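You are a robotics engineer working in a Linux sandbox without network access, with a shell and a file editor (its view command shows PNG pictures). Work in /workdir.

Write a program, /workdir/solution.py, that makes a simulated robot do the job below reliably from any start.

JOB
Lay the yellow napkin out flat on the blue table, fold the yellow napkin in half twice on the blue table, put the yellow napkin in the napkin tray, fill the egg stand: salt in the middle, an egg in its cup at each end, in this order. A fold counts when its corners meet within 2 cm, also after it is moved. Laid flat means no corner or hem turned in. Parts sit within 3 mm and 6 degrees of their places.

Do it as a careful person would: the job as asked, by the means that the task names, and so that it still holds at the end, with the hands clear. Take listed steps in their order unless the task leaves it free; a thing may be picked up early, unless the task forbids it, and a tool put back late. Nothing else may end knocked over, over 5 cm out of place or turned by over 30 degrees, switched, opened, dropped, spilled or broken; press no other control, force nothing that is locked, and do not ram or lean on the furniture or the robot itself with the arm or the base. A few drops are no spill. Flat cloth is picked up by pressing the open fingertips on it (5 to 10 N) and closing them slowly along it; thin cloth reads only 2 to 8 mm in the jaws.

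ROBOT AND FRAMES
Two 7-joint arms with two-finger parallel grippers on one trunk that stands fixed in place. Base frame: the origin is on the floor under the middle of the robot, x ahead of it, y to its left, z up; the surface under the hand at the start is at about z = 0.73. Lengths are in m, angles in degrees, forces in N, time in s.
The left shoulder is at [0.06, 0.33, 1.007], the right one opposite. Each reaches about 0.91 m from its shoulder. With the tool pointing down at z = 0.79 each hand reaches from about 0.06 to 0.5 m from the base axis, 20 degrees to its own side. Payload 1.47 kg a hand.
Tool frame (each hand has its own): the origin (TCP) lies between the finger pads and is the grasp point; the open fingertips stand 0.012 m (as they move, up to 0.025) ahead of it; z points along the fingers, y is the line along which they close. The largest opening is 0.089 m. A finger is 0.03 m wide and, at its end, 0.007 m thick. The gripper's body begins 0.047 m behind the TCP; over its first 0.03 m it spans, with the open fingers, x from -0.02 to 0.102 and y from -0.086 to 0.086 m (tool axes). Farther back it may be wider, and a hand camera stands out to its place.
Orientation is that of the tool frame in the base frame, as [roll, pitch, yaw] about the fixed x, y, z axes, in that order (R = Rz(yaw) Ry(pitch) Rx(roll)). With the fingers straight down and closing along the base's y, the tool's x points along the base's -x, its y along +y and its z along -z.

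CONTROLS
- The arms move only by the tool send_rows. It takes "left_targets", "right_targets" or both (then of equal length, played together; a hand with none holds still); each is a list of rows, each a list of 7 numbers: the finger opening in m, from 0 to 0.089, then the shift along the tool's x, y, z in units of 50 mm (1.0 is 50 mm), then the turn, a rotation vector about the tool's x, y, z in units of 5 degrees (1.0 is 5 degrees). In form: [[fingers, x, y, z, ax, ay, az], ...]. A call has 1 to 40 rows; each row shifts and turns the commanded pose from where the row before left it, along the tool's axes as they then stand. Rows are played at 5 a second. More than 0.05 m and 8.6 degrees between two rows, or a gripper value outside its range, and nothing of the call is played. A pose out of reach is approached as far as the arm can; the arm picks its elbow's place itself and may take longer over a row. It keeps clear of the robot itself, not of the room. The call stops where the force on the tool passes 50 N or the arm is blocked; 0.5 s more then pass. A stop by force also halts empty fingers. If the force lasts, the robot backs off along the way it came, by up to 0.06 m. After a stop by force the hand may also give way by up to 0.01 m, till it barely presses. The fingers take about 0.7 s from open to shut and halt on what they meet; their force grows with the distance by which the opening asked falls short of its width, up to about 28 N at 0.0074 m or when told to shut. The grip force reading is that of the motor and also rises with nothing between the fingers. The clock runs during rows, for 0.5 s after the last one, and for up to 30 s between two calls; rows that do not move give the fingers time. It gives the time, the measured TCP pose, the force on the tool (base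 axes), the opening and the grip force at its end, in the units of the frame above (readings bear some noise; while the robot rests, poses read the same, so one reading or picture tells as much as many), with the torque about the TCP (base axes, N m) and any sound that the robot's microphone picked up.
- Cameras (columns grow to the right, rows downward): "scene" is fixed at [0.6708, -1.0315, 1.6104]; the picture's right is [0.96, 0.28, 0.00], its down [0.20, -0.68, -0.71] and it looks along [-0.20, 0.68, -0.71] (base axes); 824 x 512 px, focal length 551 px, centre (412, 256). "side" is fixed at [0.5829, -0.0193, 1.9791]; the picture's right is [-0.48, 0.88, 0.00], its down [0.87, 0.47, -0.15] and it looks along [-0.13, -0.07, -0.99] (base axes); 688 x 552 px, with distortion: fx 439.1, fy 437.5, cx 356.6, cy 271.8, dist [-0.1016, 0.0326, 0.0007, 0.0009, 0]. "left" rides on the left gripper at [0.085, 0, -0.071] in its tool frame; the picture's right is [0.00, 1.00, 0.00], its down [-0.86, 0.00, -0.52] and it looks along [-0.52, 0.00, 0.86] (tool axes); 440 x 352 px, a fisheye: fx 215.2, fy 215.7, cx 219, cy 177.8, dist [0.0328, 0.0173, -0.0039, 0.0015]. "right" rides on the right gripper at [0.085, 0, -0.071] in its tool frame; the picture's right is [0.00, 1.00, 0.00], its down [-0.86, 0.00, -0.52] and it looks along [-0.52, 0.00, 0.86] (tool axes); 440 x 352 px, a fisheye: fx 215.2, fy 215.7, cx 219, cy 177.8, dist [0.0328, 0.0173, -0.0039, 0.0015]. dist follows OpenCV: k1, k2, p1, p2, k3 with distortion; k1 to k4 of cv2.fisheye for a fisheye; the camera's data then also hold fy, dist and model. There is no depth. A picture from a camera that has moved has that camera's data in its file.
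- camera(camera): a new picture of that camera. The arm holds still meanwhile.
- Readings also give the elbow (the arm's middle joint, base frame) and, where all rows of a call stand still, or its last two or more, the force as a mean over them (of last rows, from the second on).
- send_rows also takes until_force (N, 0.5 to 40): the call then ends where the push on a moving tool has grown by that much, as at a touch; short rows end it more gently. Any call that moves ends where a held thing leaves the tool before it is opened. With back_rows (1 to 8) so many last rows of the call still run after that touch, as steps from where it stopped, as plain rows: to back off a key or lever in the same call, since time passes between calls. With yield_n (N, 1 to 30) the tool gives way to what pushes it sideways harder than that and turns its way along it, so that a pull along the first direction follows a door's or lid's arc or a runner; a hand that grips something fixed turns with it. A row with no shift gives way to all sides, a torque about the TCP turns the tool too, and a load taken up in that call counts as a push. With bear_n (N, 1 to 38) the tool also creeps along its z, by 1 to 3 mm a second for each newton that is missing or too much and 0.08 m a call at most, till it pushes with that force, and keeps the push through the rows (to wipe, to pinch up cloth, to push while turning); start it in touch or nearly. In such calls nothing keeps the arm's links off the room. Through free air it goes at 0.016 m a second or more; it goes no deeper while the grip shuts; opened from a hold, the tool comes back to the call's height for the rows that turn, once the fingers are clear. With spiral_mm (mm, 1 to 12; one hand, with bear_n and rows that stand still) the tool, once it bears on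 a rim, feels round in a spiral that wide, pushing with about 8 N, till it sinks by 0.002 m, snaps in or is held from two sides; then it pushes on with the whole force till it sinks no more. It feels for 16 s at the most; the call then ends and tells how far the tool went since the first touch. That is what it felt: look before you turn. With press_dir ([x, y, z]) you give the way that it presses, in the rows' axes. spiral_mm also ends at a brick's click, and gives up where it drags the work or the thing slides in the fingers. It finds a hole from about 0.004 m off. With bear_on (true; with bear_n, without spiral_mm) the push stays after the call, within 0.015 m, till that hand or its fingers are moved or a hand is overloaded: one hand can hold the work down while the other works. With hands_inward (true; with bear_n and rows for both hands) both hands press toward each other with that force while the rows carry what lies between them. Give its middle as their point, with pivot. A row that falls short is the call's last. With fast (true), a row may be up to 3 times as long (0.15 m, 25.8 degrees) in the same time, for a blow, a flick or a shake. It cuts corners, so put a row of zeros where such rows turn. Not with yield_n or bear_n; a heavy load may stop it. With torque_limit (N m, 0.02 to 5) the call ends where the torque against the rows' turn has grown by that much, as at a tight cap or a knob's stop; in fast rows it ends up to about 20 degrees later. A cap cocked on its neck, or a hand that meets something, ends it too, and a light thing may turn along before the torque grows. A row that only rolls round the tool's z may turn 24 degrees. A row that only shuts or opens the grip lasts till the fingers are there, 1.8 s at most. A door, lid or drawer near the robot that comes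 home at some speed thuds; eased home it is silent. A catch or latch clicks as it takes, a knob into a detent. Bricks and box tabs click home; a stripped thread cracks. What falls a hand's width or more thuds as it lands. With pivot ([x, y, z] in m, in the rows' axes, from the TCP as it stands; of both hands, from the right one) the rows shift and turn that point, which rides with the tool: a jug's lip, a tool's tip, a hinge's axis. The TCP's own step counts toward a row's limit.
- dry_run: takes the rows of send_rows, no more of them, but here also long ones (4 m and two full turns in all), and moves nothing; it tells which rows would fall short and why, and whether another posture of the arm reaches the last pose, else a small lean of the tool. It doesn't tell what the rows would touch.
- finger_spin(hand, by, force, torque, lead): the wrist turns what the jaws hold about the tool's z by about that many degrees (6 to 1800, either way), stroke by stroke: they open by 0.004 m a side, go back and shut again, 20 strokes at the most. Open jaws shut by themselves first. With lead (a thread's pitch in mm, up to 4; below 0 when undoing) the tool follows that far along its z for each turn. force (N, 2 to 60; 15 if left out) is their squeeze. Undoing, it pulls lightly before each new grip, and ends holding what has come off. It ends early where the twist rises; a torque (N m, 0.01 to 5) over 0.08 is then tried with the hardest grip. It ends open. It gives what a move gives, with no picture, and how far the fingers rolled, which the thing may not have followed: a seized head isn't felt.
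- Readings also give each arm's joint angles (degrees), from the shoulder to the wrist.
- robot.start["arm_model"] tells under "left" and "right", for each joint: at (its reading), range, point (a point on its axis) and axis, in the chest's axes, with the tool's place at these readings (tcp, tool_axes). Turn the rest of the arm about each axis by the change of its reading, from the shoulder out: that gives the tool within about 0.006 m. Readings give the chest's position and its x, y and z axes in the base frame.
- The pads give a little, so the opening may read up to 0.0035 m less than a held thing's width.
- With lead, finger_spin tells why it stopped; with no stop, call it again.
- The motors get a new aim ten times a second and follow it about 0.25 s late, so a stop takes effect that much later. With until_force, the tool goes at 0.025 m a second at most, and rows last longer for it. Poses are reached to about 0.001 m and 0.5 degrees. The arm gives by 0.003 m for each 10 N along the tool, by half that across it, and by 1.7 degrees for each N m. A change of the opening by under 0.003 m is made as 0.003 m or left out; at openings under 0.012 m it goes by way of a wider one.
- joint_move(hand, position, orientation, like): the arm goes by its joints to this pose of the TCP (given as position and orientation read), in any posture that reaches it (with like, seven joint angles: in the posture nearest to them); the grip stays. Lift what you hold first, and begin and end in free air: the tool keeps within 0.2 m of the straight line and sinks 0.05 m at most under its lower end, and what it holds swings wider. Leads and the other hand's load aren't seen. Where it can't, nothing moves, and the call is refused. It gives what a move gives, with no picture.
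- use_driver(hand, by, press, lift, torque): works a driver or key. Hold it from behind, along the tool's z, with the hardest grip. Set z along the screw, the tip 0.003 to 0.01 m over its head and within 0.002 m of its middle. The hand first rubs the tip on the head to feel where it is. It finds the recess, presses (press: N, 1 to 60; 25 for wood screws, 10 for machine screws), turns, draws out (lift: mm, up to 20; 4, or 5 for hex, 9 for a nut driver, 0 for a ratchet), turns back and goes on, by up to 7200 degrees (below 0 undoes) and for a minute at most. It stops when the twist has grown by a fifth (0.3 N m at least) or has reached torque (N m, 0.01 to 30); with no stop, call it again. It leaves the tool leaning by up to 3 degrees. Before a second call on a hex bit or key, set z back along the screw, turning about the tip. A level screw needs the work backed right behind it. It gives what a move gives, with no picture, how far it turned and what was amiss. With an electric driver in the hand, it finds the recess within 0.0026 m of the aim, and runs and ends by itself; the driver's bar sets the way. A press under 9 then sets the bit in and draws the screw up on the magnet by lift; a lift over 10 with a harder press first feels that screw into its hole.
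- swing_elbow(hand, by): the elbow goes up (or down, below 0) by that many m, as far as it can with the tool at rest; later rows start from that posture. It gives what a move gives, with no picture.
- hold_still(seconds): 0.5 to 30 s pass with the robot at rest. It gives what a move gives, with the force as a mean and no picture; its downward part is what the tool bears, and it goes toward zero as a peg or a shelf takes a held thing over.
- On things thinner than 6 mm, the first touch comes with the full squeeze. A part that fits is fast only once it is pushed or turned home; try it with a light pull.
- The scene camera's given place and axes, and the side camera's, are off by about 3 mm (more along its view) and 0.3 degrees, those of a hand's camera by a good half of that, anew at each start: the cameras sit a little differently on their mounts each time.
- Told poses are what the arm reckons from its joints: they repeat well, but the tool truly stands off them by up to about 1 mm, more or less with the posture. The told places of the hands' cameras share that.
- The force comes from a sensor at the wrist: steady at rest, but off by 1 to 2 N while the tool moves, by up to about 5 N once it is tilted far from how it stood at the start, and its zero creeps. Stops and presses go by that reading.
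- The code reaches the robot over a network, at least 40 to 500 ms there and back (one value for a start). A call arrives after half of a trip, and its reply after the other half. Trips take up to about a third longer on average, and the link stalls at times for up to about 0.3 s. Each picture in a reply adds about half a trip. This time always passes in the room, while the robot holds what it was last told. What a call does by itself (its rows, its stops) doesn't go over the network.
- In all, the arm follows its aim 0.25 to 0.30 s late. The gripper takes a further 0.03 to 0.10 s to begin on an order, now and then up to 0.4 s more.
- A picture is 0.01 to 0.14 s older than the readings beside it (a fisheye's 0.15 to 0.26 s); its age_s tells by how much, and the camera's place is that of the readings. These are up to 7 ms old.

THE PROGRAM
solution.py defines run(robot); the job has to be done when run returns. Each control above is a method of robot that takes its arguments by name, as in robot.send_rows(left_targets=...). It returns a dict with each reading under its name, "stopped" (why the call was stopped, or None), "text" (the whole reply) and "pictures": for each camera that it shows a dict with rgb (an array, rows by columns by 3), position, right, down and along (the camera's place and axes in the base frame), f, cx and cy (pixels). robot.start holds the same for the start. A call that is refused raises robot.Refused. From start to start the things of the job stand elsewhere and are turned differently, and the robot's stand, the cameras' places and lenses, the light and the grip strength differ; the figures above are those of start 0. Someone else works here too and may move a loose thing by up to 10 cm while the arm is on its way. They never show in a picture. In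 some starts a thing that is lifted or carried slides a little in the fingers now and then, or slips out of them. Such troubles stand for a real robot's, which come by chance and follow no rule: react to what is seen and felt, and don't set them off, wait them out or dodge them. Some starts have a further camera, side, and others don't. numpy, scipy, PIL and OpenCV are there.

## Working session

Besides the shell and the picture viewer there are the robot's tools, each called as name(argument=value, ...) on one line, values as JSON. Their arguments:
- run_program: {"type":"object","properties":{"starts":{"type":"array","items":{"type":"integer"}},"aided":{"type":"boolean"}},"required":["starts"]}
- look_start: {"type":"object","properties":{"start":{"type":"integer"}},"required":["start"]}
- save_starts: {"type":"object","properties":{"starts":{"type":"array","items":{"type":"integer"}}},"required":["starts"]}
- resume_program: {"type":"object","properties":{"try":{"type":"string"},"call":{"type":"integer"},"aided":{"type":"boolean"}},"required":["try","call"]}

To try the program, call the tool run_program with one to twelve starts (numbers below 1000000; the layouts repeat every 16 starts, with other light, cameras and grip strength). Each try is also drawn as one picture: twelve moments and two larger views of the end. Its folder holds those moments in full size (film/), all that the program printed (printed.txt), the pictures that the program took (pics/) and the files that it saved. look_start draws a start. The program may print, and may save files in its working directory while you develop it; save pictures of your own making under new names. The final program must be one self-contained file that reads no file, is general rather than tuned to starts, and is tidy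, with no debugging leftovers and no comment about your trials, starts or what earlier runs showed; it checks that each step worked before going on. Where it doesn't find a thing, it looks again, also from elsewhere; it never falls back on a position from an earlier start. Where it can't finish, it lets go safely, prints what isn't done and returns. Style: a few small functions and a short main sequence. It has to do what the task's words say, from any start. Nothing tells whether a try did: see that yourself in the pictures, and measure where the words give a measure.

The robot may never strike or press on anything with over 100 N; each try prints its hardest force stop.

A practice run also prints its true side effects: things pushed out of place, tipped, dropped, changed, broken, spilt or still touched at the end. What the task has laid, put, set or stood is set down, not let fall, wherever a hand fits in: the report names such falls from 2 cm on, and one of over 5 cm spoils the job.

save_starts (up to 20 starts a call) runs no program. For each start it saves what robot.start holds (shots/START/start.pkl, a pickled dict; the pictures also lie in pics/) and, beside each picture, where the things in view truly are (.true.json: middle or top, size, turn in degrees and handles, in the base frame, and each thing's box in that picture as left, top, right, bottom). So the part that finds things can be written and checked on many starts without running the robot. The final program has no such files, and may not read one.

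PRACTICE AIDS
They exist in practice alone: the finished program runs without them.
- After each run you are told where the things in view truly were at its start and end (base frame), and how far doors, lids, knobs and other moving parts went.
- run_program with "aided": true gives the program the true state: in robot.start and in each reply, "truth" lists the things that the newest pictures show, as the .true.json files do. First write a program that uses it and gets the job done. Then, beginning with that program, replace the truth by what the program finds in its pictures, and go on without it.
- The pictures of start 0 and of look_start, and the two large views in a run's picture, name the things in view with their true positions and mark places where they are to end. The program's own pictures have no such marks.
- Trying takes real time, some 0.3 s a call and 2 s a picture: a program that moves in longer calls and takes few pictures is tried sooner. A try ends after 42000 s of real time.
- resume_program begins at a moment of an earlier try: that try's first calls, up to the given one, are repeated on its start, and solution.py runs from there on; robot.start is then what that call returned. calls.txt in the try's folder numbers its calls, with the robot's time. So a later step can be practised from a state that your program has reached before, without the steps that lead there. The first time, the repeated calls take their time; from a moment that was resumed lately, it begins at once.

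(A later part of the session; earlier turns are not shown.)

```bash
cd /workdir; cat src/e_place.py; cat dev/z_stand.py
```

```text
# ---------------------------------------------------------------- the table and what stands on it

SMALL = ['stand', 'holder', 'egg', 'egg', 'cup', 'cup', 'salt']
CLEAR = 0.865                                             # TCP height that passes over everything


def eye(xy, height, yaw):
    """The pose from which a hand's camera sees a place clear of its own fingers."""
    return at(xy + heading(yaw) * (0.085 - 0.27 * height), TABLE + height - 0.071), down(yaw), OPEN


class Table:
    """The table's front and left edges, and the rigid things on it."""

    def __init__(self, arms):
        arms.travel({h: ((0.33, 0.27 * SIDE[h], 1.08), down(0), OPEN) for h in HANDS})
        self.front, self.left = table_edges(arms.picture('left'))
        self.things = []
        self.survey(arms, {'left': SMALL, 'right': ['tray']})

    def spot(self, from_front, from_left):
        return np.array([self.front + from_front, self.left - from_left])

    def all(self, kind):
        return [t for t in self.things if t.kind == kind]

    def one(self, kind):
        return self.all(kind)[0]

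    def on_top(self, xy):
        return (xy[..., 0] > self.front - 0.005) & (xy[..., 0] < self.front + 0.55) & (np.abs(self.left - 0.51 - xy[..., 1]) < 0.5)

    def survey(self, arms, wanted):
        """Finds the kinds wanted of each hand's camera, from further places if need be."""
        middles = {'left': self.spot(0.18, 0.23), 'right': self.spot(0.23, 0.76)}
        for shift, yaw in (((0, 0), 0), ((0.02, 0), 90), ((-0.04, 0.08), 45), ((0.04, 0.14), 135)):
            arms.travel({h: eye(middles[h] + np.multiply(shift, (1, -SIDE[h])), 0.4, yaw * SIDE[h]) for h in wanted})
            for hand, kinds in wanted.items():
                view = Overhead(arms.picture(hand), middles[hand], 0.34)
                self.things = [t for t in self.things if t.kind not in kinds]
                self.things += find(view, kinds, self.on_top(view.xy), self.things)
            wanted = {h: kinds for h, kinds in wanted.items() if any(len(self.all(k)) < kinds.count(k) for k in kinds)}
            if not wanted:
                return
        raise Failed('not everything was found on the table')

    def room(self, xy, skip=None):
        """Free table around these places."""
        return np.min([t.gap(xy) for t in self.things if t is not skip], 0)

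    def leeway(self, points, skip=()):
        """How near these points in space come to the things, or to the cabinet at the table's left end."""
        beside = lambda t: np.abs(t.gap(points[:, :2]) + 0.003) - 0.003 if t.kind == 'tray' else t.gap(points[:, :2])
        gaps = [np.maximum(beside(t), points[:, 2] - t.top()) for t in self.things if t not in skip]
        return np.min([*gaps, np.maximum(self.left - points[:, 1], points[:, 2] - 0.9)])

    def floor(self, xy, margin, skip=()):
        """The height of what lies under these places, or within the margin of them."""
        return np.max([np.where(t.gap(xy) < margin, t.top(), TABLE) for t in self.things if t not in skip], 0)


class Patch:
    """A square of table for the napkin, with its own axes: away from the robot, and to the left."""

    def __init__(self, centre, yaw):
        self.centre, self.yaw = np.asarray(centre), yaw
        self.away, self.left = heading(yaw), heading(yaw + 90)
        self.corners = box(centre, (CLOTH, CLOTH), yaw)

    def point(self, away, left):
        return self.centre + away * self.away + left * self.left


def choose_patch(table):
    """The best place for the open napkin between the things that have to stay."""
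    centres = table.spot(0, 0) + np.mgrid[0.175:0.28:0.01, -0.58:-0.36:0.005].reshape(2, -1).T
    fixed = np.concatenate([resample(box(t.xy, BLOCKS[t.kind], t.yaw), 40) for t in table.things if t.kind in BLOCKS])
    loose = np.array([t.xy for t in table.things if t.kind not in BLOCKS])
    choices = []
    for yaw in range(-16, 17, 4):
        outside = lambda points: np.abs((points - centres[:, None]) @ np.c_[heading(yaw), heading(yaw + 90)]).max(-1) - CLOTH / 2
        depth = box((0, 0), (CLOTH, CLOTH), yaw)[:, 0].max()
        room, edge = outside(fixed).min(1), centres[:, 0] - depth - table.front
        merit = (np.minimum(room, 0.02) + 0.2 * np.minimum(room, 0.05) + np.minimum(edge, 0.02) - 0.0002 * abs(yaw)
                 - 0.002 * (outside(loose) < 0.06).sum(1) - 0.15 * np.maximum(0, centres[:, 0] + depth - 0.68))
        choices.append((merit.max(), Patch(centres[merit.argmax()], yaw)))
    return best(choices)[1]


# ---------------------------------------------------------------- moving cups, eggs and salt

DEPTH = {'cup': 0.009, 'egg': 0.018, 'salt': 0.017}       # of a thing's waist ahead of the TCP
SQUEEZE = 0.006
RIMS = {'salt': (TABLE + 0.02, 0.0165), 'cup': (TABLE + 0.02, 0.019), 'egg': (TABLE + 0.0575, 0.025)}     # of what takes each
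PROBES = np.array([(0, 0, 0), (1.6, 0, 0), (-1.6, 0, 0), (0, 1.4, 0), (0, -1.4, 0), (3.2, 0, 0), (-3.2, 0, 0)]) / 1000


def rise(arms):
    return {'left': (at(arms.position('left'), max(CLEAR, arms.position('left')[2])),)}


def look_down(arms, xy, yaw=180):
    """A picture from the left camera, right above this place."""
    p = at(xy + 0.085 * heading(yaw), CLEAR)
    arms.travel(rise(arms), {'left': (p, reaching('left', p, yaw), 0.02)}, {})
    return arms.picture('left')


def find_rim(arms, table, kind, index, yaw=180):
    """The middle of the hole or cup in the stand that is to take this kind; looks for the stand anew if it is not there."""
    for attempt in range(3):
        stand = table.one('stand')
        hole = holes(stand)[index]
        merit, centre = fit_circle(look_down(arms, hole, yaw), hole, *RIMS[kind])
        log('rim', kind, index, merit, (centre - hole) * 1000)
        if merit > 0.68:
            stand.xy += centre - hole
            return centre
        table.survey(arms, {'left': SMALL})
    raise Failed(f'the place for the {kind} in the egg stand is not to be seen')


def calibrate(arms, table):
    """Finds how the left camera sits on its mount: its error turns with the hand, the stand does not."""
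    first, second = (find_rim(arms, table, 'salt', 0, yaw) for yaw in (90, 270))
    if np.linalg.norm(second - first) < 0.014:
        arms.lens_offset['left'] += down(90).T @ at(second - first, 0) / 2
    log('lens', arms.lens_offset['left'] * 1000)


def locate(arms, table, thing):
    """Fits a thing closely from right above it, following it if it has moved; False if it is not seen."""
    others = [t for t in table.things if t is not thing]
    for attempt in range(4):
        aim, pic = thing.xy, look_down(arms, thing.xy)
        view = Overhead(pic, aim, 0.2, thing.waist()[2])
        rough = find(view, [thing.kind], table.on_top(view.xy) & (np.linalg.norm(view.xy - aim, axis=-1) < 0.15), others)
        if not rough:
            return False
        merit, found = fit_from_above(pic, rough[0], table.floor(rough[0].xy, 0, [t for t in table.things if t.kind in RADIUS]))
        note_things(arms, view, [found], merit)
        vars(thing).update(vars(found))
        if np.linalg.norm(thing.xy - aim) < 0.009:
            return merit > 0.5
    return False


def still_there(arms, thing):
    view = Overhead(arms.picture('left'), thing.xy, 0.09, thing.waist()[2])
    contrast, seen = refine(view, likeness(view, thing.kind), thing)
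    log('still', contrast, (seen.xy - thing.xy) * 1000)
    return contrast > 0.15 and np.linalg.norm(seen.xy - thing.xy) < 0.008


def grasp_pose(thing, yaw, lean=0):
    """The left hand's pose for a thing, leaning over its top by so much if it lies."""
    axes = reaching('left', thing.waist() + UP * 0.02, yaw) @ turn((0, 1, 0), -lean)
    return thing.waist() + axes @ (0.006 * (lean > 0 and thing.kind == 'egg'), 0, -DEPTH[thing.kind]), axes


def grasp_yaw(table, thing, skip=None):
    """The yaw at which the left hand has the most room at a thing."""
    beneath = [t for t in table.things if t is skip or t.gap(thing.xy) < 0]

    def merit(yaw):
        p, axes = grasp_pose(thing, yaw)
        return min(0.02, table.leeway(hand_points(p, axes, 2 * RADIUS[thing.kind] + 0.022), beneath)) - 0.05 * abs(axes[2, 1]) - 2e-5 * abs(yaw - 135)
    return max([yaw for yaw in thing.yaw % 180 + np.array([0, 180]) if yaw < 325] if thing.lying else range(30, 271, 15), key=merit)


class Hold:
    """A thing in the left hand, and the hand's pose in that thing's own axes."""

    def __init__(self, arms, thing):
        hand = arms.axes('left')
        offset = hand.T @ (arms.position('left') - thing.waist()) * (1, 0, 1)
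        self.arms, self.thing, self.axes = arms, thing, thing.axes().T @ hand
        self.offset, self.body = self.axes @ offset, (thing.body() - thing.waist()) @ hand - offset

    def pose(self, goal):
        return goal.waist() + goal.axes() @ self.offset, goal.axes() @ self.axes

    def firm(self):
        return abs(self.arms.width('left') - 2 * RADIUS[self.thing.kind]) < SQUEEZE - 0.0017


def release(arms, thing):
    """Lets a thing slide out of the fingers before they open wide and rise."""
    arms.move({'left': (None, None, arms.width('left') + 0.003), 'rows': 2}, {'rows': 4},
              {'left': (None, None, 2 * RADIUS[thing.kind] + 0.015)}, {'rows': 2},
              {'left': (arms.position('left') + UP * 0.03,), 'step': 0.015}, rise(arms))


def hover(arms, thing, p, axes):
    arms.move({'left': (at(p, CLEAR), axes)},
              {'left': (at(p, max(0.82, thing.top() + 0.035)), None, 2 * RADIUS[thing.kind] + 0.022)}, {'rows': 2})


def grasp(arms, thing, p, axes):
    """Comes down round a thing and takes it; None if the fingers meet something on the way or do not hold it."""
    arms.move({'left': (p, axes)}, {'rows': 1}, step=0.005, until_force=6)
    if arms.position('left')[2] < p[2] + (0.02 if thing.lying else 0.005):
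        arms.move({'left': (None, None, 2 * RADIUS[thing.kind] - SQUEEZE)})
        hold = Hold(arms, thing)
        log('picked', thing.kind, arms.width('left'), arms.state['left_grasp_force'], arms.position('left') - p)
        if hold.firm():
            return hold
    release(arms, thing)


def pick(arms, table, thing, lean=0):
    """Looks closely and takes a thing; None if that fails."""
    for attempt in range(3):
        if not locate(arms, table, thing):
            return None
        yaw = (thing.yaw + 180) % 360 if lean and thing.lying else grasp_yaw(table, thing)
        pose = grasp_pose(thing, yaw, lean * thing.lying)
        hover(arms, thing, *pose)
        if still_there(arms, thing):
            thing.yaw = thing.yaw if thing.lying else yaw
            return grasp(arms, thing, *pose)


def carry(arms, table, hold, goal):
    """Takes what is held to just above the goal, no higher than the things on the way demand."""
    start, end = (pack('left', *pose, arms.grip['left']) for pose in ((arms.position('left'), arms.axes('left')), hold.pose(goal)))
    poses = [unpack(v) for v in np.linspace(start, end, 6 + int(np.linalg.norm((end - start)[:3]) / 0.02))]
    bodies = [np.r_[p + hold.body @ axes.T, hand_points(p, axes, opening)] for p, axes, opening in poses]
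    lifts = [(table.floor(body[:, :2], 0.012, [hold.thing]) + 0.008 - body[:, 2]).max() for body in bodies]
    lifts = ndimage.maximum_filter1d(np.maximum(lifts, 0.008), 3)
    arms.move(*({'left': (p + UP * lift, axes)} for (p, axes, _), lift in zip(poses, lifts)), step=0.025)


def lower(arms, hold, goal, shift):
    """Lowers what is held till it touches; gives how high above the goal that was."""
    p, axes = hold.pose(goal)
    p = p + axes @ shift
    arms.move({'left': (at(p, arms.position('left')[2] + 0.003 * shift.any()), axes)}, {'rows': 1})
    arms.move({'left': (p - UP * 0.012,)}, step=0.0025, until_force=3)
    log('lower', goal.kind, shift * 1000, (arms.position('left') - p) * 1000, arms.width('left'))
    return arms.position('left')[2] - p[2]


def put(arms, table, hold, goal):
    """Sets down what is held. If it does not go into its hole, after some feeling about, it is set aside instead."""
    snug = goal.foot > TABLE and goal.kind != 'egg'
    slack, high = 0.005 if snug else 0.018, np.inf
    carry(arms, table, hold, goal)
    for shift in PROBES if snug else PROBES[:1]:
        if hold.firm() and high > slack:
            high = lower(arms, hold, goal, shift)
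    held = hold.firm()
    if held and goal.foot > TABLE and not -0.006 < high < slack:
        put(arms, table, hold, spare_place(table, hold.thing))
        return False
    if held:
        vars(hold.thing).update(vars(goal))
    release(arms, goal)
    return held


def free_spot(table, merit):
    """The place on the table that the left hand reaches with the most merit."""
    grid = np.mgrid[table.front + 0.04:0.68:0.01, table.left - 0.55:table.left - 0.06:0.01].reshape(2, -1).T
    return grid[np.argmax(merit(grid) + in_reach('left', np.c_[grid, np.full(len(grid), 0.78)], down(0)))]


def spare_place(table, thing, patch=None):
    """Somewhere to leave a thing as it is: a standing egg in its holder, the rest on free table outside the patch."""
    if thing.kind == 'egg' and not thing.lying:
        hole = max(holes(table.one('holder')), key=lambda xy: min(t.gap(xy) for t in table.all('egg') if t is not thing))
        place = Thing('egg', hole, foot=SEATS['holder', 'egg'])
    else:
        def merit(xy):
            room = np.minimum(table.room(xy, thing), gap(patch.corners, xy) - 0.03 if patch else 1)
            return np.minimum(room, 0.06) - 0.01 * np.linalg.norm(xy - thing.xy, axis=1)
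        place = Thing(thing.kind, free_spot(table, merit), thing.yaw, lying=thing.lying)
    if not place.lying:
        place.yaw = grasp_yaw(table, place, thing)
    return place


def clear_patch(arms, table, patch):
    """Sets aside what stands in the napkin's way."""
    for attempt in range(10):
        thing = next((t for t in table.things if t.kind in RADIUS and t.foot == TABLE and gap(patch.corners, t.xy) < 0.06), None)
        if thing is None:
            return
        hold = pick(arms, table, thing)
        if hold:
            put(arms, table, hold, spare_place(table, thing, patch))
        table.survey(arms, {'left': SMALL})
    raise Failed('the table is not clear for the napkin')


def bench(table, thing):
    """A place with room for the hand to lean both ways over a thing that lies with its top away from the robot."""
    def merit(xy):
        room = np.min([table.room(xy + (x, y), thing) for x in np.linspace(-0.1, 0.1, 5) for y in (-0.04, 0, 0.04)], 0)
        reached = in_reach('left', np.c_[xy + (0.01, 0), np.full(len(xy), 0.77)], down(180) @ turn((0, 1, 0), -30))
        room = np.minimum(room, xy[:, 0] - table.front - 0.04)
        return np.minimum(room, 0.04) - 0.02 * np.linalg.norm(xy - thing.xy, axis=1) + reached * (xy[:, 1] < table.left - 0.11)
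    return free_spot(table, merit)


def take_upright(arms, table, thing):
    """Takes a thing so that it can be set upright. One that lies is laid on free table and taken with a leaning hand."""
    hold = pick(arms, table, thing)
    if hold and thing.lying:
        hold = put(arms, table, hold, Thing(thing.kind, bench(table, thing), lying=True)) and pick(arms, table, thing, lean=30)
        if hold and thing.kind != 'egg':
            hold = put(arms, table, hold, Thing(thing.kind, thing.xy)) and pick(arms, table, thing)
    return hold


def sits(arms, kind, rim):
    """Whether a thing of this kind shows at this place in the stand, and whether it sits squarely there."""
    pic, z = look_down(arms, rim), SEATS['stand', kind] + WIDEST[kind]
    view = Overhead(pic, rim, 0.04, z)
    merit, centre = fit_circle(pic, rim, z, RADIUS[kind])
    there = view.sample(likeness(view, kind), rim + 0.7 * RADIUS[kind] * CIRCLE).mean() > 0.35
    log('sits', kind, there, merit, (centre - rim) * 1000, seated(arms))
    return there, there and merit > 0.8 and np.linalg.norm(centre - rim) < 0.003


def lift_out(arms, table, egg):
    """Takes a leaning egg from its cup, with the fingertips above the rim, and leaves it on free table."""
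    p, axes = grasp_pose(egg, egg.yaw)
    hover(arms, egg, p, axes)
    hold = grasp(arms, egg, p + UP * 0.0075, axes)
    if not hold:
        raise Failed('an egg leans in its cup')
    put(arms, table, hold, Thing('egg', bench(table, egg), egg.yaw))


def seat(arms, table, kind, index):
    """Brings a thing of this kind to its place in the stand and looks at whether it sits there."""
    rim, stand = find_rim(arms, table, kind, index), table.one('stand')
    choose = max if index == 2 else min
    thing = choose(table.all(kind), key=lambda t: np.linalg.norm(t.xy - holes(stand)[1]))
    hold = take_upright(arms, table, thing)
    if not hold:
        return False
    put(arms, table, hold, Thing(kind, rim, stand.yaw % 180 - 90 * thing.lying, SEATS['stand', kind]))
    there, square = sits(arms, kind, rim)
    if there:
        vars(thing).update(vars(Thing(kind, rim, stand.yaw % 180 + 90, SEATS['stand', kind])))
    if there and not square and kind == 'egg':
        lift_out(arms, table, thing)
    return square


def fill_stand(arms, table):
    arms.travel({'right': aside('right', (0, table.left - 0.4))})
    table.survey(arms, {'left': SMALL})
    for kind, index in (('salt', 0), ('cup', 1), ('cup', 2), ('egg', 1), ('egg', 2)):
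        for attempt in range(5):
            done = seat(arms, table, kind, index)
            log('SEAT', kind, index, done, seated(arms))
            if done:
                break
            table.survey(arms, {'left': [kind] * SMALL.count(kind)})
        else:
            raise Failed(f'the {kind} is not in its place in the egg stand')


def run(robot):
    arms = Arms(robot)
    ARMS.append(arms)
    try:
        table = Table(arms)
        calibrate(arms, table)
        patch = choose_patch(table)
        clear_patch(arms, table, patch)
        fill_stand(arms, table)
    except Exception:
        import traceback
        log(*traceback.format_exc().split('\n')[-6:])
```

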